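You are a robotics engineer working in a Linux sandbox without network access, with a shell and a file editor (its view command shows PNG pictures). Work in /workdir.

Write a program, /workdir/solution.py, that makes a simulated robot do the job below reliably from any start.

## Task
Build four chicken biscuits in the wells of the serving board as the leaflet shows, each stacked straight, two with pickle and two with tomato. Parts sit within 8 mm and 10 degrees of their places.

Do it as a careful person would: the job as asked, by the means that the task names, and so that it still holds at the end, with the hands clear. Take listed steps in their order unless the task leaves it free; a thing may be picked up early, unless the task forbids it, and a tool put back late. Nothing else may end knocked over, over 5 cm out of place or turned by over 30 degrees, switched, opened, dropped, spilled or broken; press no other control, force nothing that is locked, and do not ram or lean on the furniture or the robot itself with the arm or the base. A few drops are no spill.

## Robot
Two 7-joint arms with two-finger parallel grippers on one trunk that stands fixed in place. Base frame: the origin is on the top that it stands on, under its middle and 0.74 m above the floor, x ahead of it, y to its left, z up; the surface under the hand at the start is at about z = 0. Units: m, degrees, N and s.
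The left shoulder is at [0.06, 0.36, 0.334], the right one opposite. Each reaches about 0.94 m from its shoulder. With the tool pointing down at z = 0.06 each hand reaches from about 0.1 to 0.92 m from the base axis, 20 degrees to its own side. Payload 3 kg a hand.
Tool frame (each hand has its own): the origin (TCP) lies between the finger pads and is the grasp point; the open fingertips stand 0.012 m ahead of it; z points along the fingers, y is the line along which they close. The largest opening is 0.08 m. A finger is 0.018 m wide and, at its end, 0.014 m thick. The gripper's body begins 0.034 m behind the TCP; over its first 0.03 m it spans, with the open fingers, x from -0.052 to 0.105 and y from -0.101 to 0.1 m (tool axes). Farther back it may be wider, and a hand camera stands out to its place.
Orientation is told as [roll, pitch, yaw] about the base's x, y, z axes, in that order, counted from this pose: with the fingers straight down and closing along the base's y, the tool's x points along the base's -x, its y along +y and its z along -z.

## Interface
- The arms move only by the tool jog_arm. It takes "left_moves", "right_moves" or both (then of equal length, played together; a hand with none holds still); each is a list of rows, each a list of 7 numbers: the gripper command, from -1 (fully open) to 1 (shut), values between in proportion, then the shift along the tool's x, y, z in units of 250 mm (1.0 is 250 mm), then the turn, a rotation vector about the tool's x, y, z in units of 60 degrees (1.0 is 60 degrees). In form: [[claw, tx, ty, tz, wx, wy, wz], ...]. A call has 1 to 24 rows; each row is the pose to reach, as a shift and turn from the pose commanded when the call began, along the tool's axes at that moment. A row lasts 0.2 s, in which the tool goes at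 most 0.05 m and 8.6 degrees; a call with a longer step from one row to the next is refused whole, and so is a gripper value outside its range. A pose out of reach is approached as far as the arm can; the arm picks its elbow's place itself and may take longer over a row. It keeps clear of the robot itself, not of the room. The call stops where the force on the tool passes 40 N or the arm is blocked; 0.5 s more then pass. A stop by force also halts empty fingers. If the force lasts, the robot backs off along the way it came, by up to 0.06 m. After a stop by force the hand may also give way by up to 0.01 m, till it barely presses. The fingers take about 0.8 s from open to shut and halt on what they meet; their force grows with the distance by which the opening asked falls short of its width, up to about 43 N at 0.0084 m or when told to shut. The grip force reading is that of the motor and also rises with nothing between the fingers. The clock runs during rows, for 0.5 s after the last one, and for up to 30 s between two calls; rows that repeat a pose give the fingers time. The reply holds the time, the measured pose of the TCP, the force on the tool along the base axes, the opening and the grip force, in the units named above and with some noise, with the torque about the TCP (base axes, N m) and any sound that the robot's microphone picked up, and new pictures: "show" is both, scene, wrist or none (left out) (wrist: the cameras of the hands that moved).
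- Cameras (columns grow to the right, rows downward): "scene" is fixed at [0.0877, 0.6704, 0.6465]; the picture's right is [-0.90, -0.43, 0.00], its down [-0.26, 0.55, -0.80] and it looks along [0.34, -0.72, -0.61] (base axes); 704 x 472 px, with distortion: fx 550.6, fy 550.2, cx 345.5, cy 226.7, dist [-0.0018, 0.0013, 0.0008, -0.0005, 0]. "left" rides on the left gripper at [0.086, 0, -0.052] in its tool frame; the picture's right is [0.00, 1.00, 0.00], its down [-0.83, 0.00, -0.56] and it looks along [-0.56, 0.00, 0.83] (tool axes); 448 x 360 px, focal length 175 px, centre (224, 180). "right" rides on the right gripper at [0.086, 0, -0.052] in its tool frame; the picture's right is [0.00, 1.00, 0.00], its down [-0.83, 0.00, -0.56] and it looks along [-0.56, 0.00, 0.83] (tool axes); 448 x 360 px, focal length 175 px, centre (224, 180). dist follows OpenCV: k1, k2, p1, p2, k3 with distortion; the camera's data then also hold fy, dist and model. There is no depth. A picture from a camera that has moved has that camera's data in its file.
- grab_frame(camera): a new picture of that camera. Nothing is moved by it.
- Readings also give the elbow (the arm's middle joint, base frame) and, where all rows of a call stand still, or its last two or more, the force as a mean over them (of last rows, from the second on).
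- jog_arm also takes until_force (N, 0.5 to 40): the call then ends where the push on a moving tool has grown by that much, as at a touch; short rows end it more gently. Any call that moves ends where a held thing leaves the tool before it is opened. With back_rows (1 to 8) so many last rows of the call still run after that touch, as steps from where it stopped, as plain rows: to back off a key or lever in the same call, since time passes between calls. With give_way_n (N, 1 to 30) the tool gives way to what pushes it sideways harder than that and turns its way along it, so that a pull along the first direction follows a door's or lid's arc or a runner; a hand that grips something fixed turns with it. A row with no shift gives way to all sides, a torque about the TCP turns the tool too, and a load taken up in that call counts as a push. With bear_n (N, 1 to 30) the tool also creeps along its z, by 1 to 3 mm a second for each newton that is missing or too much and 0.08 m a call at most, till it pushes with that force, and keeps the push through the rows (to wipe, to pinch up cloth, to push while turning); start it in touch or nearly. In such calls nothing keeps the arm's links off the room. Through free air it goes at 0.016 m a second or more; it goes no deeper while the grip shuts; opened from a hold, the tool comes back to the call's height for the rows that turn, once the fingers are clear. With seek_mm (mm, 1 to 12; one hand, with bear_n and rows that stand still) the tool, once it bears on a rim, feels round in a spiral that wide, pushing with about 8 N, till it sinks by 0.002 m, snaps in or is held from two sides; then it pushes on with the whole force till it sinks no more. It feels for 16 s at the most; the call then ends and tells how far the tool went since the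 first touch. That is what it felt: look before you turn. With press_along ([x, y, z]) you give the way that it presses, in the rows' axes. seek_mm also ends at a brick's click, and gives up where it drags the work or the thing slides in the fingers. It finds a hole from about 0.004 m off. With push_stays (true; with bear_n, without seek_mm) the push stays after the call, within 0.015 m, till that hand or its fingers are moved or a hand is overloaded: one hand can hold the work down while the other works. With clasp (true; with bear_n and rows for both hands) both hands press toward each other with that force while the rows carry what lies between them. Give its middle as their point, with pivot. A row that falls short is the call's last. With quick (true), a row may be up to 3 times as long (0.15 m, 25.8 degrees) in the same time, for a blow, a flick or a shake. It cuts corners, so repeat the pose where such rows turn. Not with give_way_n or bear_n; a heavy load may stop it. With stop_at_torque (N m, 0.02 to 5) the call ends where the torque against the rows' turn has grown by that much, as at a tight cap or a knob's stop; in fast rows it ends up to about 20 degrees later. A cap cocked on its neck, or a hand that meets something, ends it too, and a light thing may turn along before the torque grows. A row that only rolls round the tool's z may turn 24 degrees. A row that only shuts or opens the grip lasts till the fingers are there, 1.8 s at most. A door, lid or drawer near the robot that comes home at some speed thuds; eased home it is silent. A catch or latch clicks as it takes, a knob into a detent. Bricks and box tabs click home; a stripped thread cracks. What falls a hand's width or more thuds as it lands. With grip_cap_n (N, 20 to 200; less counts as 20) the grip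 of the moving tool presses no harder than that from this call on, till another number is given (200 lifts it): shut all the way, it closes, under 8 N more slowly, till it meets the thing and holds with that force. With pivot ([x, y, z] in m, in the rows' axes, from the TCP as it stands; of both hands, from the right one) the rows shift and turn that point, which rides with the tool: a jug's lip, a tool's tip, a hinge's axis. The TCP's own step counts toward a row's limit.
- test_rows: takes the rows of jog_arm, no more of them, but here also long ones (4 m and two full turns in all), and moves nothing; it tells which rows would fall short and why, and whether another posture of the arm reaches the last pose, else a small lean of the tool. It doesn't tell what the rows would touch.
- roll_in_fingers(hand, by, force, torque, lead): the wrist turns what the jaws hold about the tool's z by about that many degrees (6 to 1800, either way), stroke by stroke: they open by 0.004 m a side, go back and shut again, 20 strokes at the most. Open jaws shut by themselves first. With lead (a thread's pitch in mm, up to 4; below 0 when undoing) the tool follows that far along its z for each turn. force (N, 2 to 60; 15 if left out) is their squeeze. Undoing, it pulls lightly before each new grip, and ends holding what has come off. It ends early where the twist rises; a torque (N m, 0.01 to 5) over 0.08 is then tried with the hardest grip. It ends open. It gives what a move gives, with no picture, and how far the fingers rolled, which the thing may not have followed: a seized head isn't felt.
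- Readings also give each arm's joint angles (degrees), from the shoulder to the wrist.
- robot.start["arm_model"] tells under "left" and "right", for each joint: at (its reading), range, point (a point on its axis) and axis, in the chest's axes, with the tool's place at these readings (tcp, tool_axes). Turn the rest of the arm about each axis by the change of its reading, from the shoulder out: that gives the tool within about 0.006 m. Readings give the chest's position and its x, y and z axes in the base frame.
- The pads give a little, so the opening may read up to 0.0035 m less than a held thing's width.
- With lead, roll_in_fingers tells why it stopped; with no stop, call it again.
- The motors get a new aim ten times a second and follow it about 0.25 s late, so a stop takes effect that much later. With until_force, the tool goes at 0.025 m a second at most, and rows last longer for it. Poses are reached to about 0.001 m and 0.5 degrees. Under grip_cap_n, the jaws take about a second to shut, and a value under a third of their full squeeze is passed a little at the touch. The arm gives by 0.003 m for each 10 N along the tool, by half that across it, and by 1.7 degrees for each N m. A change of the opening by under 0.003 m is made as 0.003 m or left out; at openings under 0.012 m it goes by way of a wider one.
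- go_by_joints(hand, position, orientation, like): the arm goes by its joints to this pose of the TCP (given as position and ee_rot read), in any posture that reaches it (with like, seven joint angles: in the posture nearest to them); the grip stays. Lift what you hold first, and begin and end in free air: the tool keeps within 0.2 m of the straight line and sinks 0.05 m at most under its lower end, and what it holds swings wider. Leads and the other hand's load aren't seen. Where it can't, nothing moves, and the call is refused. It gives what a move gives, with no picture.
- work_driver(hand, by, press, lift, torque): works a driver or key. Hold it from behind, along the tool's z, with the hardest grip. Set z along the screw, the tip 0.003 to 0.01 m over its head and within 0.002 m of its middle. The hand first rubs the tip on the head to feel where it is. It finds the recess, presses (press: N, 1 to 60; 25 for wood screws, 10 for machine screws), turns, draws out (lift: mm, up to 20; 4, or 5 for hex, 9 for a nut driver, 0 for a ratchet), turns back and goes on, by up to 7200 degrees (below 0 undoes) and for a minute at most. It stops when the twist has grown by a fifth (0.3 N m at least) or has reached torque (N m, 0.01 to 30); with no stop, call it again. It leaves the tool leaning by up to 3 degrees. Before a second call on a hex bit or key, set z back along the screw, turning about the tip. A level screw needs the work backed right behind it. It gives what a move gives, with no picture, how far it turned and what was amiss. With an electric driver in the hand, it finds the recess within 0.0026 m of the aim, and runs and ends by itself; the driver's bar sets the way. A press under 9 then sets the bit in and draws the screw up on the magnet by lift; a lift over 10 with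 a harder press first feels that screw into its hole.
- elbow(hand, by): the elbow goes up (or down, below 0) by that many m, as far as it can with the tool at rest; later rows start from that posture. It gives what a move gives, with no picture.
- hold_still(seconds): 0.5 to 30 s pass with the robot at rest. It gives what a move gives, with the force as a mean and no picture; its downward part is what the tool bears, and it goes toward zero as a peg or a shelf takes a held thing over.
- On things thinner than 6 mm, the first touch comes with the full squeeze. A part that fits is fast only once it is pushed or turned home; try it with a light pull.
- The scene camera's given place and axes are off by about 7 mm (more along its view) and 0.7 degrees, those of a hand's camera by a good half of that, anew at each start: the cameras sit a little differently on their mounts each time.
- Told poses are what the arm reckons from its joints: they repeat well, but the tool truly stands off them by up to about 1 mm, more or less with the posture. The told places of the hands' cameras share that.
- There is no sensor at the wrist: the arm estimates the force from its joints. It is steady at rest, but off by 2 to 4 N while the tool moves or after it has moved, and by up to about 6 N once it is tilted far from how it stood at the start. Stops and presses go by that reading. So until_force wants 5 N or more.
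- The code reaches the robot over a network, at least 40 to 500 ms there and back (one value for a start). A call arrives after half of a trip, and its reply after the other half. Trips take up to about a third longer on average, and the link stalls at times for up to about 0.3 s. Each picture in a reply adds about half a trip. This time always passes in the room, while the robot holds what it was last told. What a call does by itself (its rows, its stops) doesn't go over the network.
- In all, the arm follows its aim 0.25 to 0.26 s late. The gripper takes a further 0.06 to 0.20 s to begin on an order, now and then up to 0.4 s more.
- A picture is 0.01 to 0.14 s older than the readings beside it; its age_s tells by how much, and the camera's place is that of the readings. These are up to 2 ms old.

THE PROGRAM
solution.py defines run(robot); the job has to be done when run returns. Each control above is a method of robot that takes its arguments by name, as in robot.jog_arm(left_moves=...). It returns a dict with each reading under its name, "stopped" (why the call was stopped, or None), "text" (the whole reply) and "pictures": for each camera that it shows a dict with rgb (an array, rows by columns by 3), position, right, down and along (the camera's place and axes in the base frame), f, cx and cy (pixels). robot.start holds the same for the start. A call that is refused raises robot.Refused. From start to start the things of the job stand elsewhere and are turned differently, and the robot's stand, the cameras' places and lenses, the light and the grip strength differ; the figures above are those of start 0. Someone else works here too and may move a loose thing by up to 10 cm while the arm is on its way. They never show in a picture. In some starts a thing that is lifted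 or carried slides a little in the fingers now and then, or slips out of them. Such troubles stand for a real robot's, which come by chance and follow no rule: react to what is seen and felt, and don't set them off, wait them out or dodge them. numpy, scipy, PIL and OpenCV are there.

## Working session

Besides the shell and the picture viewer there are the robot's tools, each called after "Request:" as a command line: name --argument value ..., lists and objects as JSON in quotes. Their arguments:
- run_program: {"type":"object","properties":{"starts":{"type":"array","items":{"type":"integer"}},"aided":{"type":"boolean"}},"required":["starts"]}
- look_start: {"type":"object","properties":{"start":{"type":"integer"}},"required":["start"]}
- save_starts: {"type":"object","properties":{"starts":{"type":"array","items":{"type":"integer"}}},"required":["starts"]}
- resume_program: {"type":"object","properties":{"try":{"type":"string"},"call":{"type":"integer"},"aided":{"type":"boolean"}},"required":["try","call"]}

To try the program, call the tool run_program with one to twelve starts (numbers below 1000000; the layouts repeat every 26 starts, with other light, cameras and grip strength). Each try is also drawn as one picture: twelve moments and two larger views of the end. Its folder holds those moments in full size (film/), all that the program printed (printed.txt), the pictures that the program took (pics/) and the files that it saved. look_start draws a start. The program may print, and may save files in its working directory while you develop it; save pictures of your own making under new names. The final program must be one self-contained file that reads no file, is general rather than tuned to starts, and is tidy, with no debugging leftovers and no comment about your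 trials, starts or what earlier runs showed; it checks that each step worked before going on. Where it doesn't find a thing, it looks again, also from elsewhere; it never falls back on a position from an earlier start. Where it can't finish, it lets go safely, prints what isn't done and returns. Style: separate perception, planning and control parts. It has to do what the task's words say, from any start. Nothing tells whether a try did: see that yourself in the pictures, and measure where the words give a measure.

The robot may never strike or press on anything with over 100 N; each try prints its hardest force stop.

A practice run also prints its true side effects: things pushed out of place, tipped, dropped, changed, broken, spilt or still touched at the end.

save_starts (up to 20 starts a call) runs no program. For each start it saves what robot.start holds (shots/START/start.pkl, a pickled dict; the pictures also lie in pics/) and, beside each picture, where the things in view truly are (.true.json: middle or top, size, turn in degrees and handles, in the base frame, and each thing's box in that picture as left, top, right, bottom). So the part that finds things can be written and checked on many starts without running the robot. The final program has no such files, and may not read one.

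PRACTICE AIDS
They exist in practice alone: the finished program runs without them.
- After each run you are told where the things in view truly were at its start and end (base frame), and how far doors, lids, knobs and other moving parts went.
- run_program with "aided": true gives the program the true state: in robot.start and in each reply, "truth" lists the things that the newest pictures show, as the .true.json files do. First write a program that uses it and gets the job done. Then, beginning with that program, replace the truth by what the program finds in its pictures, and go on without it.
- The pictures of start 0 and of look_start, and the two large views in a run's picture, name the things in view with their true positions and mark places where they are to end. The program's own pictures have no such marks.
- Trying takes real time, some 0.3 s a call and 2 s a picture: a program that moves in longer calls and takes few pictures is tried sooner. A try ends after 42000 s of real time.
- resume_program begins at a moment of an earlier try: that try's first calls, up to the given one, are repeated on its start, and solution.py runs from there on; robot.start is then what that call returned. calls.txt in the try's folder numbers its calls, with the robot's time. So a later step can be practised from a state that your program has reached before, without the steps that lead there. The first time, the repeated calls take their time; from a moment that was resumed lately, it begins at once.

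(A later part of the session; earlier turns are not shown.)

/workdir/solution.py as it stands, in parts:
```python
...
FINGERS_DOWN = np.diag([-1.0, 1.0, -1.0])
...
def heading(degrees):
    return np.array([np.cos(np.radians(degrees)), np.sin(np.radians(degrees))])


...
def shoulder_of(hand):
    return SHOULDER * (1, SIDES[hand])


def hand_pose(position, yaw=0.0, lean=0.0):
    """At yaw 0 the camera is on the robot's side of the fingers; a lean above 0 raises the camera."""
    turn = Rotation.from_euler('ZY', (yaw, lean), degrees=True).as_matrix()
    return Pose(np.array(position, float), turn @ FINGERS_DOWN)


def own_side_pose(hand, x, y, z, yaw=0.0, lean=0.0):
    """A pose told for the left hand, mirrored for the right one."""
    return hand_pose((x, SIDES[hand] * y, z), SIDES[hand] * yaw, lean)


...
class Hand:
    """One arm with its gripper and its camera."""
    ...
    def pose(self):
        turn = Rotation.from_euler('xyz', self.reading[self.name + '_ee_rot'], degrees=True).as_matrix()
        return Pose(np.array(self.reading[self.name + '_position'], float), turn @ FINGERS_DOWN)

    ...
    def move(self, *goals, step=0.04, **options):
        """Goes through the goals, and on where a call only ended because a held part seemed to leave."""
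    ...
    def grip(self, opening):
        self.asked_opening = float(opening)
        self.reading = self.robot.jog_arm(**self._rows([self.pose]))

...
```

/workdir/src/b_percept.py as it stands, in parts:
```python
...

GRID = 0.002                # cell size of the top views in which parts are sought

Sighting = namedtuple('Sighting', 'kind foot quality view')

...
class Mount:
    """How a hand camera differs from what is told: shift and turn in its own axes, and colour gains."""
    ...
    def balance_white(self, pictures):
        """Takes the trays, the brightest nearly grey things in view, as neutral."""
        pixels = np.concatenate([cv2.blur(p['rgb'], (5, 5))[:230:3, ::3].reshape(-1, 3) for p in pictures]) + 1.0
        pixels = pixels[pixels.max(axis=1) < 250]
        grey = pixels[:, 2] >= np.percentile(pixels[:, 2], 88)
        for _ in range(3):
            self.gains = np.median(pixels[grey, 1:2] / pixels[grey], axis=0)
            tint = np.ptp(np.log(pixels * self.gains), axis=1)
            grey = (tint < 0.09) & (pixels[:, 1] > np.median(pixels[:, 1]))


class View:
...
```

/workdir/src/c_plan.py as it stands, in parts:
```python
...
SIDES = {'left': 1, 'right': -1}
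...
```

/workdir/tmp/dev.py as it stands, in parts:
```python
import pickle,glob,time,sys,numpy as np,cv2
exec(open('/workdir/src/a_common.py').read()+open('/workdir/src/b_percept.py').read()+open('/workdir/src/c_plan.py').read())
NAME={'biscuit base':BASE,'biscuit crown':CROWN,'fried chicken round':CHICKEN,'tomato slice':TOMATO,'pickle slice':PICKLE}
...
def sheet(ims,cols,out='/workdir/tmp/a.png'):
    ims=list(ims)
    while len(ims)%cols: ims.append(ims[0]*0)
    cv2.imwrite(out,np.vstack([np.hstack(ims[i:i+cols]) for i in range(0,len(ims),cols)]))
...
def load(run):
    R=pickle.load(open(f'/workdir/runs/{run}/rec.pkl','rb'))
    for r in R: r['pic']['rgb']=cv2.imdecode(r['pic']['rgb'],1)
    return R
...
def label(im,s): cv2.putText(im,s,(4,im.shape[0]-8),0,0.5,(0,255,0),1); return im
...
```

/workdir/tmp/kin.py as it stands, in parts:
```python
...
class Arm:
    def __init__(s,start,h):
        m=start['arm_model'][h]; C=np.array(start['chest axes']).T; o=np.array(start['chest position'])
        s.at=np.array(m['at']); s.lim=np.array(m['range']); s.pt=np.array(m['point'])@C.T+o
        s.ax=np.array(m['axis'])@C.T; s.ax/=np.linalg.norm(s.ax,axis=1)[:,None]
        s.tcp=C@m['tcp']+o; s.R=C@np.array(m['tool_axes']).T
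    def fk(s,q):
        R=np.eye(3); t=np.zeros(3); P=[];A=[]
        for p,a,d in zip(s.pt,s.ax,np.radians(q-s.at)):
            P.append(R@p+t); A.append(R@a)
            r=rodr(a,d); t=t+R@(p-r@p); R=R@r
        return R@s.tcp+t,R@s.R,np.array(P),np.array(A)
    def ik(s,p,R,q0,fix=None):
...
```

View /workdir/start0/pics/000_scene.png

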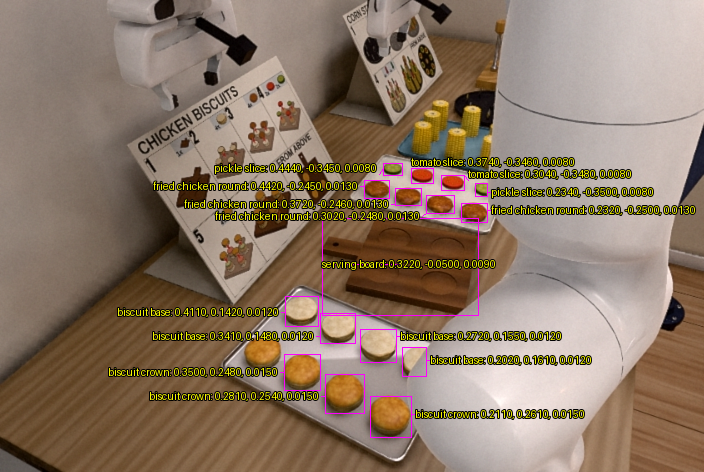

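```bash
cd /workdir && ls runs shots pics tmp | head -120; cat solution.py | tail -40; cat tmp/layouts.py; python tmp/layouts.py 2>/dev/null | head -40
```

```text
pics:

runs:
003_start9
004_start0
005_start0
006_start0
007_start0
008_start0
008_start3
008_start6
008_start8
009_start0
009_start2
009_start3
009_start4
009_start6
009_start8
010_start3
011_start0
011_start2
011_start3
011_start4
011_start6
011_start8
012_start0
012_start6
012_start8
013_start6
013_start8
014_start0
014_start6
014_start8
015_start12
016_start12
017_start12
018_start0
018_start12
018_start9
019_start0
019_start12
019_start6
020_start0
020_start12
020_start6
021_start0

shots:
0
1
10
11
12
13
14
15
16
17
18
19
2
20
21
22
23
24
25
3
4
5
6
7
8
9

tmp:
a.png
b.png
body.py
col.py
dev.py
feat.py
kin.py
layouts.py
lib0.py
m0.png
m1.png
m2.png
mont.py
showres.py
t1.py
t2.py
t3.py
t4.py
t5.py
t6.py
t7.py
t8.py
zoom.py
        gates = {False: (own_side_pose(self.name, *(shoulder + 0.35 * heading(-25)), 0.14, -25),
                         [25, -10, 0, 165, 0, 25, 0]),
                 True: (own_side_pose(self.name, *(shoulder + 0.28 * heading(-20)), 0.105, 160),
                        [58, 13, -45, 147, -157, -25, -27])}
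        entry, (goal, posture) = gates[self.folded][0], gates[folded]
        level = self.pose.position[2]
        self.move(raised(entry, min(max(level, 0.06), entry.position[2]) if self.folded else entry.position[2]), entry,
                  step=0.03)
        orientation = Rotation.from_matrix(goal.axes @ FINGERS_DOWN).as_euler('xyz', degrees=True)
        for _ in range(4):
            self.reading = self.robot.go_by_joints(hand=self.name, position=goal.position.tolist(),
                                                   orientation=orientation.tolist(), like=posture)
            if pose_gap(self.pose, goal) < 0.006:
                self.folded = folded
                return
            self.on_leaving()
        raise Trouble(f'the {self.name} wrist did not turn over')


def pose_gap(a, b):
    """A degree counts as a millimetre."""
    turn = Rotation.from_matrix(a.axes.T @ b.axes).magnitude()
    return float(np.linalg.norm(a.position - b.position) + np.degrees(turn) / 1000)


def run(robot):
    h=Hand(robot,'left'); h.asked_opening=0.0527
    def q(): print('  q',h.reading['left_joint angles'],h.pose.position,h.reading['time_s'])
    q()
    sh=shoulder_of('left')
    def gbj(tag,r,d,z,yaw,like):
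        g=own_side_pose('left',*(sh+r*heading(d)),z,yaw)
        o=Rotation.from_matrix(g.axes@FINGERS_DOWN).as_euler('xyz',degrees=True)
        try:
            h.reading=robot.go_by_joints(hand='left',position=g.position.tolist(),orientation=o.tolist(),like=like); print(tag,'ok'); q(); return True
        except robot.Refused as e: print(tag,e)
    N=[25,-10,0,165,0,25,0]; F=[58,13,-45,147,-157,-25,-27]
    if gbj('N13',0.35,-25,0.13,-25,N): return
    if gbj('F',0.28,-20,0.105,160,F):
        gbj('N14',0.35,-25,0.14,-25,N)
import json,glob,numpy as np
def layout(i):
    T={}
    for f in glob.glob(f'/workdir/shots/{i}/pics/*.true.json'):
        for t in json.load(open(f))['things']:
            T[(t['name'],round(t['centre'][0],2),round(t['centre'][1],2))]=t
    P={}
    for t in T.values(): P.setdefault(t['name'],[]).append(t)
    return P
if __name__=='__main__':
  for i in range(26):
    P=layout(i); out=[]
    for n,s in (('biscuit base',1),('biscuit crown',1),('fried chicken round',-1),('pickle slice',-1),('tomato slice',-1)):
        c=np.array([t['centre'][:2] for t in P.get(n,[])]).reshape(-1,2)
        ro=np.hypot(c[:,0]-.06,c[:,1]-.36*s); rx=np.hypot(c[:,0]-.06,c[:,1]+.36*s)
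        out.append(n.split()[-2 if 'slice' in n else 1][:3]+' '+' '.join('%d/%d'%(100*a+.5,100*b+.5) for a,b in sorted(zip(ro,rx)) if a<.30)+'(%d)'%len(c))
    b=P['serving board'][0]
    print(i,b['centre'][:2],b['yaw'],' | '.join(out))
0 [0.322, -0.05] -82.0 bas 24/54 29/56(4) | cro 18/64 25/65(3) | chi 20/63 27/65(4) | pic 17/73(2) | tom 24/75(2)
1 [0.325, 0.038] -87.0 bas 21/63 27/66(4) | cro 17/73 24/75(3) | chi 26/53(4) | pic 18/63(2) | tom 24/65(2)
2 [0.302, -0.042] -97.0 bas 25/53 29/55(4) | cro 16/62 22/64 28/67(3) | chi 21/63 27/65(4) | pic 17/72(2) | tom 24/74(2)
3 [0.361, -0.048] -96.0 bas 20/59 26/59(4) | cro 17/69 24/69(3) | chi 22/63 29/66(4) | pic 19/73(2) | tom 26/75(2)
4 [0.322, 0.045] -91.0 bas 16/67 23/69 29/71(4) | cro 15/77 22/79 29/81(3) | chi 28/53(4) | pic 22/62(2) | tom 28/65(2)
5 [0.282, 0.069] -92.0 bas 14/67 21/68 28/70(4) | cro 14/77 21/78 28/80(3) | chi 25/50 28/52(4) | pic 16/60(2) | tom 20/61 26/64(2)
6 [0.359, 0.001] -88.0 bas 18/62 24/63(4) | cro 14/71 21/73 28/75(4) | chi 30/60(3) | pic (1) | tom 26/69(2)
7 [0.319, -0.03] -92.0 bas 26/54(4) | cro 19/63 26/65(3) | chi 20/62 26/63(4) | pic 17/72(2) | tom 24/73(2)
8 [0.312, 0.069] -92.0 bas 18/64 24/67 30/70(4) | cro 14/73 20/76 27/79(3) | chi 28/53(4) | pic 22/63(2) | tom 29/65(2)
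9 [0.355, -0.033] 91.0 bas 25/55 29/59(4) | cro 16/64 22/67 28/71(3) | chi 21/60 27/63(4) | pic 16/70(2) | tom 23/72 29/75(2)
10 [0.352, 0.05] -88.0 bas 16/64 22/65 29/66(4) | cro 14/74 21/75 28/76(3) | chi 27/52(4) | pic 20/62(2) | tom 26/64(2)
11 [0.331, 0.057] -89.0 bas 13/68 20/69 27/70(4) | cro 14/78 21/79 27/80(3) | chi 27/52(4) | pic 20/61(2) | tom 25/63(2)
12 [0.33, 0.057] -85.0 bas 13/66 20/67 27/69(4) | cro 13/76 20/77 27/78(3) | chi 25/50 28/52(4) | pic 16/60(2) | tom 21/61 27/64(2)
13 [0.352, 0.063] -85.0 bas 17/63 23/64 29/67(4) | cro 13/73 20/74 27/76(3) | chi 28/52(4) | pic 21/62(2) | tom 26/64(2)
14 [0.316, -0.037] -89.0 bas 28/59(3) | cro 24/69(3) | chi 21/62 27/64(4) | pic 17/72(2) | tom 24/73(2)
15 [0.299, 0.04] -86.0 bas 20/61 26/64(4) | cro 15/71 22/73 29/76(3) | chi 27/54(4) | pic 20/63(2) | tom 26/65(2)
16 [0.268, 0.045] -90.0 bas 15/66 22/66 29/67(4) | cro 16/76 22/76 29/77(3) | chi 29/51(4) | pic 21/61(2) | tom 27/63(2)
17 [0.213, 0.062] -88.0 bas 19/67 26/69(4) | cro 18/77 25/79(3) | chi 26/53(4) | pic 20/63(2) | tom 27/65(2)
18 [0.345, 0.063] -90.0 bas 17/66 23/68 30/71(4) | cro 15/76 22/78 29/80(3) | chi 28/51(4) | pic 20/61(2) | tom 25/63(2)
19 [0.27, 0.014] -87.0 bas 18/65 24/65(4) | cro 17/75 24/75(3) | chi 22/58 28/60(4) | pic 17/68(2) | tom 24/69(2)
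20 [0.34, 0.01] -90.0 bas 19/60 25/61(4) | cro 16/70 23/71 30/73(3) | chi 25/56(4) | pic 19/66(2) | tom 26/68(2)
21 [0.307, 0.057] -91.0 bas 15/66 22/67 29/68(4) | cro 16/76 23/77 29/77(3) | chi 27/53(4) | pic 20/62(2) | tom 26/65(2)
22 [0.366, -0.033] -92.0 bas 24/53 28/56(4) | cro 16/62 21/65 27/68(3) | chi 18/62 24/63(4) | pic 15/72(2) | tom 21/73 28/74(2)
23 [0.34, -0.04] -90.0 bas 27/55 30/59(4) | cro 18/63 22/67 27/72(3) | chi 21/60 26/63(4) | pic 16/70(2) | tom 22/72 29/75(2)
24 [0.362, 0.041] -88.0 bas 14/66 21/67 28/68(4) | cro 14/76 21/77 28/78(3) | chi 24/51 27/53(4) | pic 15/60(2) | tom 19/62 25/64(2)
25 [0.316, 0.06] -85.0 bas 19/66 25/70(4) | cro 16/75 23/78 30/82(3) | chi 25/52 29/55(4) | pic 17/62(2) | tom 22/64 29/67(2)
```

```bash
cd /workdir && sed -n 100,112p runs/020_start0/calls.txt | cut -c1-260; grep -n "TROUBLE\|Refused\|grasp" runs/020_start0/out.txt | head -30; cat > tmp/probe.py <<'EOF'

def run(robot):
    h=Hand(robot,'left'); h.asked_opening=0.0527
    def q(): print('  q',h.reading['left_joint angles'],h.pose.position,h.reading['time_s'])
    q()
    sh=shoulder_of('left')
    def gbj(tag,r,d,z,yaw,like):
        g=own_side_pose('left',*(sh+r*heading(d)),z,yaw)
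        o=Rotation.from_matrix(g.axes@FINGERS_DOWN).as_euler('xyz',degrees=True)
        k=dict(like=like) if like else {}
        try:
            h.reading=robot.go_by_joints(hand='left',position=g.position.tolist(),orientation=o.tolist(),**k); print(tag,r,d,z,yaw,like,'ok', h.reading['stopped']); q(); return True
        except robot.Refused as e: print(tag,r,d,z,yaw,like,str(e)[-45:])
    N=[25,-10,0,165,0,25,0]; F=[58,13,-45,147,-157,-25,-27]
    for c in [(0.35,-25,0.14,-25,N),(0.35,-25,0.14,-25,N),(0.35,-25,0.18,-25,N),(0.38,-25,0.14,-25,N),(0.35,-10,0.14,-10,N),(0.35,-10,0.2,-10,N),(0.35,-25,0.14,30,N),(0.35,-25,0.14,-25,[58,13,-45,160,0,25,0]),(0.35,-40,0.14,-40,N)]:
        if gbj('N',*c):
            if not gbj('F',0.28,-20,0.105,160,F): return
EOF
cat src/[a-d]_*.py tmp/probe.py > solution.py
```

```text
100 138.8 s jog_arm
101 140.6 s jog_arm
102 140.8 s grab_frame
103 141.9 s jog_arm
104 143.3 s jog_arm
105 143.6 s grab_frame
106 145.3 s jog_arm
107 145.5 s grab_frame
108 148.2 s jog_arm
10:  grasp biscuit base [0.412, 0.1412, 0.004] r 0.414 off 0 yaw 20 lean 0 fold 0 cost 1.03
20:  grasp biscuit base [0.3409, 0.1482, 0.004] r 0.352 off 0 yaw 30 lean 0 fold 0 cost 0.40
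30:  grasp biscuit base [0.2713, 0.1554, 0.004] r 0.294 off 0 yaw 136 lean 0 fold 1 cost 0.00
43:  grasp biscuit base [0.2018, 0.1616, 0.004] r 0.244 off 0 yaw 146 lean 0 fold 1 cost 0.95
78:Refused: it found no way there; nothing moved
```

Request:
resume_program --try "020_start0" --call 108 --aided true

```text
start 0: the program ran to its end; ended at 150 s after 9 calls; force stops 0; side effects: slider bottom0 is still touched; picture: runs/022_start0/film.png
truly, at the start (base frame, m): serving board middle [0.322, -0.05, 0.009], turned -82.0 degrees; biscuit base middle [0.202, 0.161, 0.012], turned -95.0 degrees; fried chicken round middle [0.232, -0.25, 0.013], turned -58.0 degrees; pickle slice middle [0.234, -0.35, 0.008], turned -27.0 degrees; biscuit crown middle [0.211, 0.261, 0.015], turned -2.0 degrees; biscuit base middle [0.272, 0.155, 0.012], turned -28.0 degrees; fried chicken round middle [0.302, -0.248, 0.013], turned 9.0 degrees; tomato slice middle [0.304, -0.348, 0.008], turned 40.0 degrees; biscuit crown middle [0.281, 0.254, 0.015], turned 65.0 degrees; biscuit base middle [0.341, 0.148, 0.012], turned 39.0 degrees; fried chicken round middle [0.372, -0.246, 0.013], turned 76.0 degrees; tomato slice middle [0.374, -0.346, 0.008], turned 107.0 degrees; biscuit crown middle [0.35, 0.248, 0.015], turned 132.0 degrees; biscuit base middle [0.411, 0.142, 0.012], turned 106.0 degrees; fried chicken round middle [0.442, -0.245, 0.013], turned 143.0 degrees; pickle slice middle [0.444, -0.345, 0.008], turned 174.0 degrees
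truly, at the end (base frame, m): serving board middle [0.322, -0.05, 0.009], turned -82.0 degrees; biscuit base middle [0.323, 0.265, 0.095], turned -81.0 degrees; fried chicken round middle [0.232, -0.25, 0.013], turned -58.0 degrees; pickle slice middle [0.234, -0.35, 0.008], turned -27.0 degrees; biscuit crown middle [0.211, 0.261, 0.015], turned -2.0 degrees; biscuit base middle [0.321, 0.001, 0.024], turned -164.0 degrees; fried chicken round middle [0.302, -0.248, 0.013], turned 9.0 degrees; tomato slice middle [0.304, -0.348, 0.008], turned 40.0 degrees; biscuit crown middle [0.281, 0.254, 0.015], turned 65.0 degrees; biscuit base middle [0.242, -0.112, 0.022], turned 9.0 degrees; fried chicken round middle [0.372, -0.246, 0.013], turned 76.0 degrees; tomato slice middle [0.374, -0.346, 0.008], turned 107.0 degrees; biscuit crown middle [0.35, 0.248, 0.015], turned 132.0 degrees; biscuit base middle [0.343, -0.098, 0.022], turned 85.0 degrees; fried chicken round middle [0.442, -0.245, 0.013], turned 143.0 degrees; pickle slice middle [0.444, -0.345, 0.008], turned 174.0 degrees
  q [60.2, 14.0, -47.8, 147.6, -154.1, -25.2, -30.6] [0.3231 0.2646 0.1041] 148.2
N 0.35 -25 0.14 -25 [25, -10, 0, 165, 0, 25, 0] it found no way there; nothing moved
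N 0.35 -25 0.14 -25 [25, -10, 0, 165, 0, 25, 0] it found no way there; nothing moved
N 0.35 -25 0.18 -25 [25, -10, 0, 165, 0, 25, 0] it found no way there; nothing moved
N 0.38 -25 0.14 -25 [25, -10, 0, 165, 0, 25, 0] it found no way there; nothing moved
N 0.35 -10 0.14 -10 [25, -10, 0, 165, 0, 25, 0] it found no way there; nothing moved
N 0.35 -10 0.2 -10 [25, -10, 0, 165, 0, 25, 0] it found no way there; nothing moved
N 0.35 -25 0.14 30 [25, -10, 0, 165, 0, 25, 0] it found no way there; nothing moved
N 0.35 -25 0.14 -25 [58, 13, -45, 160, 0, 25, 0] it found no way there; nothing moved
N 0.35 -40 0.14 -40 [25, -10, 0, 165, 0, 25, 0] it found no way there; nothing moved
```

```bash
cd /workdir && sed -n 28,56p runs/020_start0/out.txt | cut -c1-210; echo; grep -n -B14 "Traceback" runs/020_start12/out.txt | cut -c1-210;  echo; grep -n -B14 "Traceback" runs/020_start6/out.txt | cut -c1-210; grep -c "fold 1" runs/019_*/out.txt runs/020_*/out.txt
```

```text
    61 set_down:857 t 81 l [0.242, -0.1123, 0.0315] w 0.0527 F 3.0 uit base [0.242, -0.112, 0.023] rel [0.0, 0.3, 8.5] tilt 0 size [0.054, 0.054, 0.016]
    65 bring:892 t 85 l [0.2683, -0.1118, 0.0762] w 0.0617 F 0.1 uit base [0.242, -0.112, 0.022] rel [26.2, -0.1, 54.2] tilt 0 size [0.054, 0.054, 0.016]
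  grasp biscuit base [0.2713, 0.1554, 0.004] r 0.294 off 0 yaw 136 lean 0 fold 1 cost 0.00
    70 pick:833 t 96 l [0.2711, 0.155, 0.0573] w 0.0617 F 0.1 uit base [0.272, 0.155, 0.012] rel [0.7, -0.5, 45.3] tilt 0 size [0.054, 0.054, 0.016]
    73 pick:843 t 100 l [0.2718, 0.1545, 0.0207] w 0.0617 F 0.1 uit base [0.272, 0.155, 0.012] rel [-0.2, -0.5, 8.7] tilt 0 size [0.054, 0.054, 0.016]
      sq [0.0558] [0.1]
      sq [0.053] [1.5]
      sq [0.062] [0.1]
      sq [0.0552] [0.0]
      sq [0.053] [3.8]
    79 pick:845 t 106 l [0.2718, 0.1545, 0.0206] w 0.053 F 3.8 uit base [0.272, 0.155, 0.012] rel [-0.2, -0.5, 8.6] tilt 0 size [0.054, 0.054, 0.016]
    81 bring:872 t 108 l [0.2715, 0.154, 0.0568] w 0.053 F 3.4 uit base [0.271, 0.154, 0.048] rel [-0.3, 0.3, 8.8] tilt 0 size [0.054, 0.054, 0.016]
    86 bring:883 t 118 l [0.3527, 0.0011, 0.0755] w 0.053 F 3.1 uit base [0.353, 0.001, 0.067] rel [-0.3, -0.2, 8.5] tilt 1 size [0.054, 0.054, 0.016]
    90 set_down:857 t 123 l [0.3209, 0.001, 0.0324] w 0.053 F 4.2 uit base [0.321, 0.001, 0.024] rel [-0.0, -0.0, 8.4] tilt 5 size [0.054, 0.054, 0.016]
    94 bring:892 t 127 l [0.3542, 0.002, 0.0753] w 0.062 F 0.1 uit base [0.321, 0.001, 0.024] rel [33.1, -1.1, 51.4] tilt 5 size [0.054, 0.054, 0.016]
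  grasp biscuit base [0.2018, 0.1616, 0.004] r 0.244 off 0 yaw 146 lean 0 fold 1 cost 0.95
    99 pick:833 t 137 l [0.2014, 0.1612, 0.0573] w 0.062 F 0.0 uit base [0.202, 0.161, 0.012] rel [0.5, -0.1, 45.3] tilt 0 size [0.054, 0.054, 0.016]
    102 pick:843 t 141 l [0.2021, 0.1612, 0.0211] w 0.062 F 0.1 uit base [0.202, 0.161, 0.012] rel [-0.0, 0.2, 9.1] tilt 0 size [0.054, 0.054, 0.016]
      sq [0.0549] [0.0]
      sq [0.053] [4.1]
    105 pick:845 t 143 l [0.2022, 0.1612, 0.0212] w 0.053 F 4.1 uit base [0.202, 0.161, 0.012] rel [-0.1, 0.3, 9.2] tilt 0 size [0.054, 0.054, 0.016]
    107 bring:872 t 145 l [0.202, 0.162, 0.0568] w 0.053 F 3.3 uit base [0.202, 0.162, 0.047] rel [0.1, 0.0, 9.8] tilt 1 size [0.054, 0.054, 0.016]
Traceback (most recent call last):
  File "solution.py", line 992, in run
    try: _run(_Spy(robot))
         ~~~~^^^^^^^^^^^^^
  File "solution.py", line 938, in run
    Job(robot).do()
    ~~~~~~~~~~~~~^^

13-      sq [0.055] [0.0]
14-      sq [0.053] [4.1]
15-    30 pick:845 t 43 l [0.3824, 0.2692, 0.0209] w 0.053 F 4.1 uit base [0.383, 0.269, 0.012] rel [-0.5, -0.4, 8.9] tilt 0 size [0.054, 0.054, 0.016]
16-    32 bring:872 t 45 l [0.3823, 0.2692, 0.0571] w 0.053 F 3.7 uit base [0.383, 0.269, 0.048] rel [-0.6, -0.4, 9.1] tilt 0 size [0.054, 0.054, 0.016]
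17-    35 bring:883 t 48 l [0.3738, 0.0083, 0.0757] w 0.053 F 3.6 uit base [0.374, 0.008, 0.067] rel [-0.1, -0.3, 8.7] tilt 1 size [0.054, 0.054, 0.016]
18-    39 set_down:857 t 52 l [0.3482, 0.0084, 0.0312] w 0.053 F 3.5 uit base [0.348, 0.008, 0.022] rel [0.2, -0.4, 9.2] tilt 0 size [0.054, 0.054, 0.016]
19-    43 bring:892 t 55 l [0.3743, 0.0083, 0.0756] w 0.062 F 0.2 uit base [0.348, 0.008, 0.022] rel [26.2, -0.1, 53.6] tilt 0 size [0.054, 0.054, 0.016]
20-  grasp biscuit base [0.3129, 0.2775, 0.004] r 0.266 off 0 yaw 132 lean 0 fold 1 cost 0.33
21-    48 pick:833 t 65 l [0.3126, 0.2771, 0.0565] w 0.062 F 0.0 uit base [0.313, 0.278, 0.012] rel [-0.4, -0.7, 44.5] tilt 0 size [0.054, 0.054, 0.016]
22-    51 pick:843 t 68 l [0.3133, 0.2773, 0.0212] w 0.062 F 0.2 uit base [0.313, 0.278, 0.012] rel [-0.7, -0.3, 9.2] tilt 0 size [0.054, 0.054, 0.016]
23-      sq [0.055] [0.0]
24-      sq [0.0532] [4.0]
25-    54 pick:845 t 70 l [0.3133, 0.2773, 0.0212] w 0.0532 F 4.0 uit base [0.313, 0.278, 0.012] rel [-0.7, -0.3, 9.2] tilt 0 size [0.054, 0.054, 0.016]
26-    56 bring:872 t 72 l [0.3131, 0.2776, 0.0569] w 0.0532 F 3.5 uit base [0.313, 0.278, 0.048] rel [-0.3, -0.2, 8.9] tilt 1 size [0.054, 0.054, 0.016]
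27:Traceback (most recent call last):

82-    175 bring:892 t 206 r [0.2975, 0.0471, 0.0916] w 0.0628 F 0.1 en round [0.261, 0.048, 0.039] rel [36.3, 0.8, 52.7] tilt 0 size [0.055, 0.055, 0.017]
83-  grasp chicken round [0.2997, -0.1852, 0.004] r 0.297 off 0 yaw 226 lean 0 fold 1 cost 0.11
84-    180 pick:833 t 216 r [0.2997, -0.185, 0.0561] w 0.0628 F 0.0 en round [0.3, -0.185, 0.013] rel [0.2, 0.1, 43.1] tilt 0 size [0.055, 0.055, 0.017]
85-    183 pick:843 t 219 r [0.3002, -0.1858, 0.0209] w 0.0628 F 0.1 en round [0.3, -0.185, 0.013] rel [0.5, -0.7, 7.9] tilt 0 size [0.055, 0.055, 0.017]
86-      sq [0.0569] [0.0]
87-      sq [0.0541] [1.4]
88-      sq [0.0631] [0.2]
89-      sq [0.0561] [0.1]
90-      sq [0.0536] [1.2]
91-      sq [0.0625] [0.0]
92-      sq [0.0546] [0.1]
93-      sq [0.0528] [3.6]
94-    192 pick:845 t 228 r [0.3002, -0.1858, 0.0208] w 0.0528 F 3.6 en round [0.3, -0.186, 0.013] rel [-0.3, -0.0, 7.8] tilt 0 size [0.055, 0.055, 0.017]
95-    194 bring:872 t 230 r [0.3003, -0.186, 0.0558] w 0.0528 F 4.1 en round [0.3, -0.185, 0.047] rel [0.5, -0.9, 8.8] tilt 0 size [0.055, 0.055, 0.017]
96:Traceback (most recent call last):
runs/019_start0/out.txt:0
runs/019_start12/out.txt:1
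runs/019_start6/out.txt:0
runs/020_start0/out.txt:2
runs/020_start12/out.txt:1
runs/020_start6/out.txt:3
```

```bash
cd /workdir && cat > tmp/probe.py <<'EOF'

def run(robot):
    h=Hand(robot,'left'); h.asked_opening=0.0527
    def q(): print('  q',h.reading['left_joint angles'],h.pose.position,h.reading['time_s'],h.opening,h.grip_force)
    q()
    sh=shoulder_of('left')
    def gbj(tag,r,d,z,yaw,like):
        g=own_side_pose('left',*(sh+r*heading(d)),z,yaw)
        o=Rotation.from_matrix(g.axes@FINGERS_DOWN).as_euler('xyz',degrees=True)
        k=dict(like=like) if like else {}
        try:
            h.reading=robot.go_by_joints(hand='left',position=g.position.tolist(),orientation=o.tolist(),**k); print(tag,r,d,z,yaw,like,'ok', h.reading['stopped']); q(); return True
        except robot.Refused as e: print(tag,r,d,z,yaw,like,str(e)[-45:])
    N=[25,-10,0,165,0,25,0]; F=[58,13,-45,147,-157,-25,-27]
    GN=(0.35,-25,0.14,-25,N)
    gbj('F1',0.29,-20,0.11,160,F)
    gbj('F2',0.32,-20,0.13,150,F)
    if gbj('N',*GN): return
    h.move(own_side_pose('left',*(sh+0.32*heading(-20)),0.18,160)); q()
    if gbj('N',*GN): return
    h.move(own_side_pose('left',*(sh+0.28*heading(-20)),0.105,160)); q()
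    h.move(hand_pose((0.2022, 0.1612, 0.06),146),hand_pose((0.2022, 0.1612, 0.022),146),step=0.02); h.grip(0.062)
    h.move(hand_pose((0.2022, 0.1612, 0.06),146),own_side_pose('left',*(sh+0.28*heading(-20)),0.105,160)); q()
    gbj('N empty',*GN)
EOF
cat src/[a-d]_*.py tmp/probe.py > solution.py
```

```text
(no output)
```

Request:
resume_program --try "020_start0" --call 108 --aided true

```text
start 0: the program crashed; ended at 152 s after 4 calls; force stops 0; side effects: slider bottom0 is still touched; picture: runs/023_start0/film.png
truly, at the start (base frame, m): serving board middle [0.322, -0.05, 0.009], turned -82.0 degrees; biscuit base middle [0.202, 0.161, 0.012], turned -95.0 degrees; fried chicken round middle [0.232, -0.25, 0.013], turned -58.0 degrees; pickle slice middle [0.234, -0.35, 0.008], turned -27.0 degrees; biscuit crown middle [0.211, 0.261, 0.015], turned -2.0 degrees; biscuit base middle [0.272, 0.155, 0.012], turned -28.0 degrees; fried chicken round middle [0.302, -0.248, 0.013], turned 9.0 degrees; tomato slice middle [0.304, -0.348, 0.008], turned 40.0 degrees; biscuit crown middle [0.281, 0.254, 0.015], turned 65.0 degrees; biscuit base middle [0.341, 0.148, 0.012], turned 39.0 degrees; fried chicken round middle [0.372, -0.246, 0.013], turned 76.0 degrees; tomato slice middle [0.374, -0.346, 0.008], turned 107.0 degrees; biscuit crown middle [0.35, 0.248, 0.015], turned 132.0 degrees; biscuit base middle [0.411, 0.142, 0.012], turned 106.0 degrees; fried chicken round middle [0.442, -0.245, 0.013], turned 143.0 degrees; pickle slice middle [0.444, -0.345, 0.008], turned 174.0 degrees
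truly, at the end (base frame, m): serving board middle [0.322, -0.05, 0.009], turned -82.0 degrees; biscuit base middle [0.36, 0.251, 0.136], turned -88.0 degrees; fried chicken round middle [0.232, -0.25, 0.013], turned -58.0 degrees; pickle slice middle [0.234, -0.35, 0.008], turned -27.0 degrees; biscuit crown middle [0.211, 0.261, 0.015], turned -2.0 degrees; biscuit base middle [0.321, 0.001, 0.024], turned -164.0 degrees; fried chicken round middle [0.302, -0.248, 0.013], turned 9.0 degrees; tomato slice middle [0.304, -0.348, 0.008], turned 40.0 degrees; biscuit crown middle [0.281, 0.254, 0.015], turned 65.0 degrees; biscuit base middle [0.242, -0.112, 0.022], turned 9.0 degrees; fried chicken round middle [0.372, -0.246, 0.013], turned 76.0 degrees; tomato slice middle [0.374, -0.346, 0.008], turned 107.0 degrees; biscuit crown middle [0.35, 0.248, 0.015], turned 132.0 degrees; biscuit base middle [0.343, -0.098, 0.022], turned 85.0 degrees; fried chicken round middle [0.442, -0.245, 0.013], turned 143.0 degrees; pickle slice middle [0.444, -0.345, 0.008], turned 174.0 degrees
  q [60.2, 14.0, -47.8, 147.6, -154.1, -25.2, -30.6] [0.3231 0.2646 0.1041] 148.2 0.053 3.9
F1 0.29 -20 0.11 160 [58, 13, -45, 147, -157, -25, -27] ok None
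  q [61.1, 14.4, -48.4, 145.7, -154.9, -26.9, -29.4] [0.332  0.2614 0.1105] 149.2 0.053 3.8
F2 0.32 -20 0.13 150 [58, 13, -45, 147, -157, -25, -27] ok None
  q [61.2, 15.5, -47.2, 139.4, -158.5, -31.8, -33.5] [0.3604 0.2504 0.1303] 150.3 0.053 3.5
N 0.35 -25 0.14 -25 [25, -10, 0, 165, 0, 25, 0] it found no way there; nothing moved
Traceback (most recent call last):
  File "solution.py", line 739, in run
    h.move(own_side_pose('left',*(sh+0.32*heading(-20)),0.18,160)); q()
    ~~~~~~^^^^^^^^^^^^^^^^^^^^^^^^^^^^^^^^^^^^^^^^^^^^^^^^^^^^^^^^
  File "solution.py", line 665, in move
    raise Trouble(f'the {self.name} hand did not reach its goal')
<run_path>.Trouble: the left hand did not reach its goal
```

```bash
cd /workdir && cat > tmp/probe.py <<'EOF'

def run(robot):
    h=Hand(robot,'left'); h.asked_opening=0.0527
    def q(): print('  q',h.reading['left_joint angles'],h.pose.position,h.reading['left_ee_rot'],h.reading['time_s'],h.opening,h.grip_force)
    q()
    if 'arm_model' not in robot.start: print('no model')
    import pickle
    A=Arm(pickle.load(open('/workdir/shots/0/start.pkl','rb')) if 'arm_model' not in robot.start else robot.start,'left')
    q0=np.array(h.reading['left_joint angles']); 
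    g=own_side_pose('left',*(shoulder_of('left')+0.35*heading(-25)),0.14,-25)
    q1=A.ik(g.position,g.axes,[25,-10,0,165,0,25,0]); print(q1)
    for s in (0.25,0.5,0.75,1):
        qq=q0+s*(q1-q0); p,R,_,_=A.fk(qq)
        o=Rotation.from_matrix(R@FINGERS_DOWN).as_euler('xyz',degrees=True)
        print(s,qq.round(0),p.round(3),o.round(0))
        try:
            h.reading=robot.go_by_joints(hand='left',position=p.tolist(),orientation=o.tolist(),like=qq.tolist()); q()
        except robot.Refused as e: print(e)
EOF
python - <<'EOF'
import pickle
s=pickle.load(open('/workdir/shots/0/start.pkl','rb'))
m={k:s[k] for k in ('arm_model','chest axes','chest position')}
t=open('/workdir/tmp/probe.py').read().replace("pickle.load(open('/workdir/shots/0/start.pkl','rb'))",repr(m))
open('/workdir/tmp/probe.py','w').write(t)
print(s['arm_model']['left'])
EOF
cat src/[a-d]_*.py tmp/kin.py tmp/probe.py > solution.py
```

```text
{'at': [21.61, 5.0, 3.83, 109.97, -0.34, 65.05, 25.58], 'range': [[-164.0, 164.0], [-99.0, 99.0], [-164.0, 164.0], [6.0, 174.0], [-164.0, 164.0], [-33.0, 179.0], [-209.0, 119.0]], 'point': [[0.06, 0.36, 0.0], [0.06, 0.36, 0.0], [0.0856, 0.3498, 0.3148], [0.1598, 0.3145, 0.3076], [0.5055, 0.1497, 0.2204], [0.5055, 0.1497, 0.2204], [0.5848, 0.1117, 0.1134]], 'axis': [[0.0, 0.0, -1.0], [0.3683, 0.9297, 0.0], [-0.0811, 0.0321, -0.9962], [0.4293, 0.9032, -0.0058], [-0.8177, 0.3914, 0.422], [0.4316, 0.9021, -0.0004], [0.0004, 0.0003, 1.0]], 'slides': [False, False, False, False, False, False, False], 'tcp': [0.5848, 0.1116, 0.0134], 'tool_axes': [[-1.0, -0.0002, 0.0004], [-0.0002, 1.0, -0.0003], [-0.0004, -0.0003, -1.0]]}
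```

Request:
resume_program --try "020_start0" --call 108 --aided true

```text
start 0: the program ran to its end; ended at 156 s after 4 calls; force stops 0; side effects: slider bottom0 is still touched; picture: runs/024_start0/film.png
truly, at the start (base frame, m): serving board middle [0.322, -0.05, 0.009], turned -82.0 degrees; biscuit base middle [0.202, 0.161, 0.012], turned -95.0 degrees; fried chicken round middle [0.232, -0.25, 0.013], turned -58.0 degrees; pickle slice middle [0.234, -0.35, 0.008], turned -27.0 degrees; biscuit crown middle [0.211, 0.261, 0.015], turned -2.0 degrees; biscuit base middle [0.272, 0.155, 0.012], turned -28.0 degrees; fried chicken round middle [0.302, -0.248, 0.013], turned 9.0 degrees; tomato slice middle [0.304, -0.348, 0.008], turned 40.0 degrees; biscuit crown middle [0.281, 0.254, 0.015], turned 65.0 degrees; biscuit base middle [0.341, 0.148, 0.012], turned 39.0 degrees; fried chicken round middle [0.372, -0.246, 0.013], turned 76.0 degrees; tomato slice middle [0.374, -0.346, 0.008], turned 107.0 degrees; biscuit crown middle [0.35, 0.248, 0.015], turned 132.0 degrees; biscuit base middle [0.411, 0.142, 0.012], turned 106.0 degrees; fried chicken round middle [0.442, -0.245, 0.013], turned 143.0 degrees; pickle slice middle [0.444, -0.345, 0.008], turned 174.0 degrees
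truly, at the end (base frame, m): serving board middle [0.322, -0.05, 0.009], turned -82.0 degrees; biscuit base middle [0.377, 0.212, 0.131], turned 94.0 degrees; fried chicken round middle [0.232, -0.25, 0.013], turned -58.0 degrees; pickle slice middle [0.234, -0.35, 0.008], turned -27.0 degrees; biscuit crown middle [0.211, 0.261, 0.015], turned -2.0 degrees; biscuit base middle [0.321, 0.001, 0.024], turned -164.0 degrees; fried chicken round middle [0.302, -0.248, 0.013], turned 9.0 degrees; tomato slice middle [0.304, -0.348, 0.008], turned 40.0 degrees; biscuit crown middle [0.281, 0.254, 0.015], turned 65.0 degrees; biscuit base middle [0.242, -0.112, 0.022], turned 9.0 degrees; fried chicken round middle [0.372, -0.246, 0.013], turned 76.0 degrees; tomato slice middle [0.374, -0.346, 0.008], turned 107.0 degrees; biscuit crown middle [0.35, 0.248, 0.015], turned 132.0 degrees; biscuit base middle [0.343, -0.098, 0.022], turned 85.0 degrees; fried chicken round middle [0.442, -0.245, 0.013], turned 143.0 degrees; pickle slice middle [0.444, -0.345, 0.008], turned 174.0 degrees
  q [60.2, 14.0, -47.8, 147.6, -154.1, -25.2, -30.6] [0.3231 0.2646 0.1041] [0.4, 0.0, 159.8] 148.2 0.053 3.9
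[ 2.49951764e+01 -1.03418425e+01 -1.34293767e-03  1.65255394e+02
 -7.42145440e-03  2.50816993e+01  6.56356332e-05]
0.25 [  51.    8.  -36.  152. -116.  -13.  -23.] [0.369 0.168 0.112] [  15.    8. -156.]
  q [52.8, 8.2, -36.9, 151.4, -117.4, -13.0, -20.6] [0.3689 0.1679 0.1127] [15.3, 7.7, -156.0] 150.1 0.053 4.6
0.5 [ 43.   2. -24. 156. -77.  -0. -15.] [0.419 0.151 0.136] [  22.    2. -111.]
  q [43.0, 1.9, -24.3, 156.3, -78.3, 0.0, -13.9] [0.4184 0.1505 0.1361] [22.0, 1.6, -110.7] 151.9 0.053 3.8
0.75 [ 34.  -4. -12. 161. -39.  13.  -8.] [0.424 0.183 0.145] [ 14.  -5. -67.]
  q [35.0, -4.3, -13.3, 160.8, -38.8, 12.5, -7.3] [0.4246 0.183  0.1454] [14.4, -4.7, -66.8] 153.8 0.053 3.9
1 [ 25. -10.  -0. 165.  -0.  25.   0.] [0.377 0.212 0.14 ] [ -0.   0. -25.]
  q [25.1, -10.4, 0.0, 165.3, -0.5, 25.1, 0.6] [0.3769 0.2116 0.1399] [0.2, 0.0, -24.9] 155.6 0.053 4.1
```

```bash
cd /workdir && cat > tmp/t9.py <<'EOF'
exec(open('/workdir/tmp/dev.py').read())
ims=[]
for run in ('019_start0','020_start6'):
    R=load(run)
    print(run,[(r['n'],r['tag'],r['kind']) for r in R if r['tag'].startswith(('bring','set_down'))][:60])
EOF
python tmp/t9.py | cut -c1-2500
```

```text
019_start0 [(32, 'bring:851', 'biscuit base'), (35, 'bring:862', 'biscuit base'), (39, 'set_down:836', 'biscuit base'), (43, 'bring:871', 'biscuit base'), (54, 'bring:851', 'biscuit base'), (57, 'bring:862', 'biscuit base'), (61, 'set_down:836', 'biscuit base'), (65, 'bring:871', 'biscuit base'), (83, 'bring:851', 'biscuit base'), (86, 'bring:862', 'biscuit base'), (90, 'set_down:836', 'biscuit base'), (94, 'bring:871', 'biscuit base'), (112, 'bring:851', 'biscuit base'), (115, 'bring:862', 'biscuit base'), (119, 'set_down:836', 'biscuit base'), (123, 'bring:871', 'biscuit base'), (141, 'bring:851', 'biscuit base'),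 (144, 'bring:862', 'biscuit base'), (148, 'set_down:836', 'biscuit base'), (152, 'bring:871', 'biscuit base'), (170, 'bring:851', 'biscuit base'), (173, 'bring:862', 'biscuit base'), (177, 'set_down:836', 'biscuit base'), (181, 'bring:871', 'biscuit base'), (199, 'bring:851', 'biscuit base'), (202, 'bring:862', 'biscuit base'), (206, 'set_down:836', 'biscuit base'), (210, 'bring:871', 'biscuit base'), (228, 'bring:851', 'biscuit base'), (231, 'bring:862', 'biscuit base'), (235, 'set_down:836', 'biscuit base'), (239, 'bring:871', 'biscuit base'), (262, 'bring:851', 'chicken round'), (265, 'bring:862', 'chicken round'), (269, 'set_down:836', 'chicken round'), (273, 'bring:871', 'chicken round'), (289, 'bring:851', 'pickle slice'), (292, 'bring:862', 'pickle slice'), (296, 'set_down:836', 'pickle slice'), (300, 'bring:871', 'pickle slice'), (316, 'bring:851', 'biscuit crown'), (319, 'bring:862', 'biscuit crown'), (323, 'set_down:836', 'biscuit crown'), (327, 'bring:871', 'biscuit crown')]
020_start6 [(32, 'bring:872', 'biscuit base'), (35, 'bring:883', 'biscuit base'), (39, 'set_down:857', 'biscuit base'), (43, 'bring:892', 'biscuit base'), (57, 'bring:872', 'biscuit base'), (60, 'bring:883', 'biscuit base'), (64, 'set_down:857', 'biscuit base'), (68, 'bring:892', 'biscuit base'), (84, 'bring:872', 'biscuit base'), (89, 'bring:883', 'biscuit base'), (93, 'set_down:857', 'biscuit base'), (97, 'bring:892', 'biscuit base'), (110, 'bring:872', 'biscuit base'), (115, 'bring:883', 'biscuit base'), (119, 'set_down:857', 'biscuit base'), (123, 'bring:892', 'biscuit base'), (139, 'bring:872', 'chicken round'), (142, 'bring:883', 'chicken round'), (146, 'set_down:857', 'chicken round'), (150, 'bring:892', 'chicken round'), (164, 'bring:872', 'chicken round'), (167, 'bring:883', 'chicken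 round'), (171, 'set_down:857', 'chicken round'), (175, 'bring:892', 'chicken round'), (194, 'bring:872', 'chicken round')]
```

```bash
cd /workdir && cat > tmp/t9.py <<'EOF'
exec(open('/workdir/tmp/dev.py').read())
ims=[]
for run,ns in (('019_start0',(86,90,94,265,269,273,292,296,300,319,323,327)),('020_start6',(142,146,150))):
    R=load(run)
    for r in R:
        if r['n'] in ns: ims.append(label(r['pic']['rgb'][...,::-1].copy(),'%d %s'%(r['n'],r['tag'])))
sheet(ims,3)
EOF
python tmp/t9.py
```

```text
(no output)
```

View /workdir/tmp/a.png

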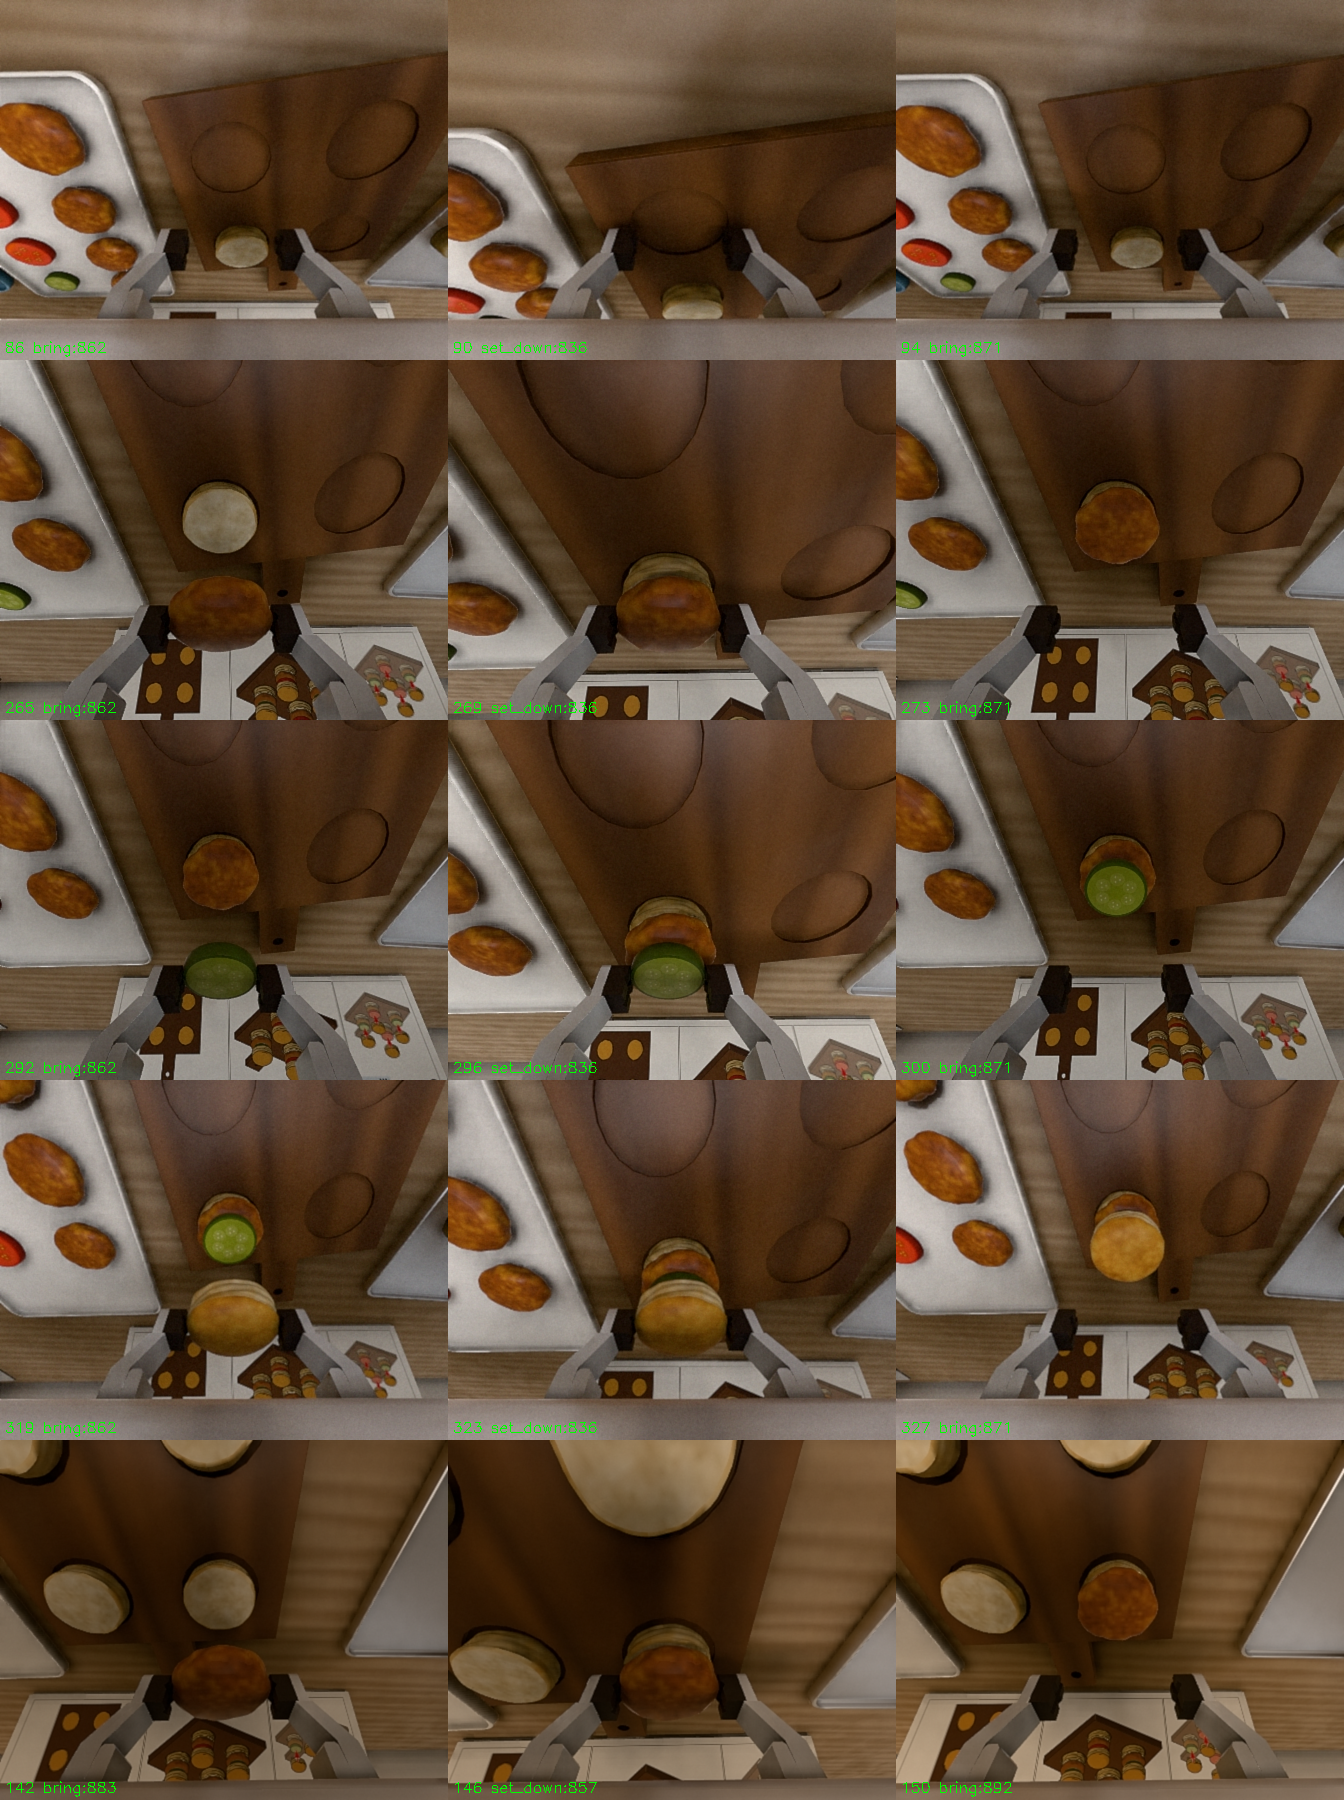

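```bash
cd /workdir && python - <<'EOF'
import re
p='src/b_percept.py'; t=open(p).read()
t=t.replace('''            grey = (tint < 0.09) & (pixels[:, 1] > np.median(pixels[:, 1]))
''','''            grey = (tint < 0.09) & (pixels[:, 1] > np.median(pixels[:, 1]))
        self.gains *= TRAY_BRIGHTNESS / np.median(pixels[grey, 1])
''')
t=t.replace('''GRID = 0.002                # cell size of the top views in which parts are sought
''','''GRID = 0.002                # cell size of the top views in which parts are sought
TRAY_BRIGHTNESS = 175       # pictures are scaled so that the trays come out this bright
''')
t=t.replace('''"""Takes the trays, the brightest nearly grey things in view, as neutral."""''','''"""Takes the trays, the brightest nearly grey things in view, as the standard of white."""''')
open(p,'w').write(t)
EOF
cat > tmp/t10.py <<'EOF'
exec(open('/workdir/tmp/dev.py').read())
for run in ('019_start0','019_start6','019_start12','020_start6'):
    R=load(run)
    for h in SIDES:
        c=[r for r in R if r['hand']==h and r['tag'].startswith('calib')]
        m=Mount(); m.balance_white([r['pic'] for r in c[:3]]); print(run,h,m.gains.round(2))
EOF
python tmp/t10.py
```

```text
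019_start0 left [0.92 0.93 0.91]
019_start0 right [1.1  1.12 1.15]
019_start6 left [0.93 0.95 1.  ]
019_start6 right [1.2  1.37 1.62]
019_start12 left [1.06 1.05 1.09]
019_start12 right [1.07 1.09 1.16]
020_start6 left [0.93 0.95 1.  ]
020_start6 right [1.2  1.37 1.62]
```

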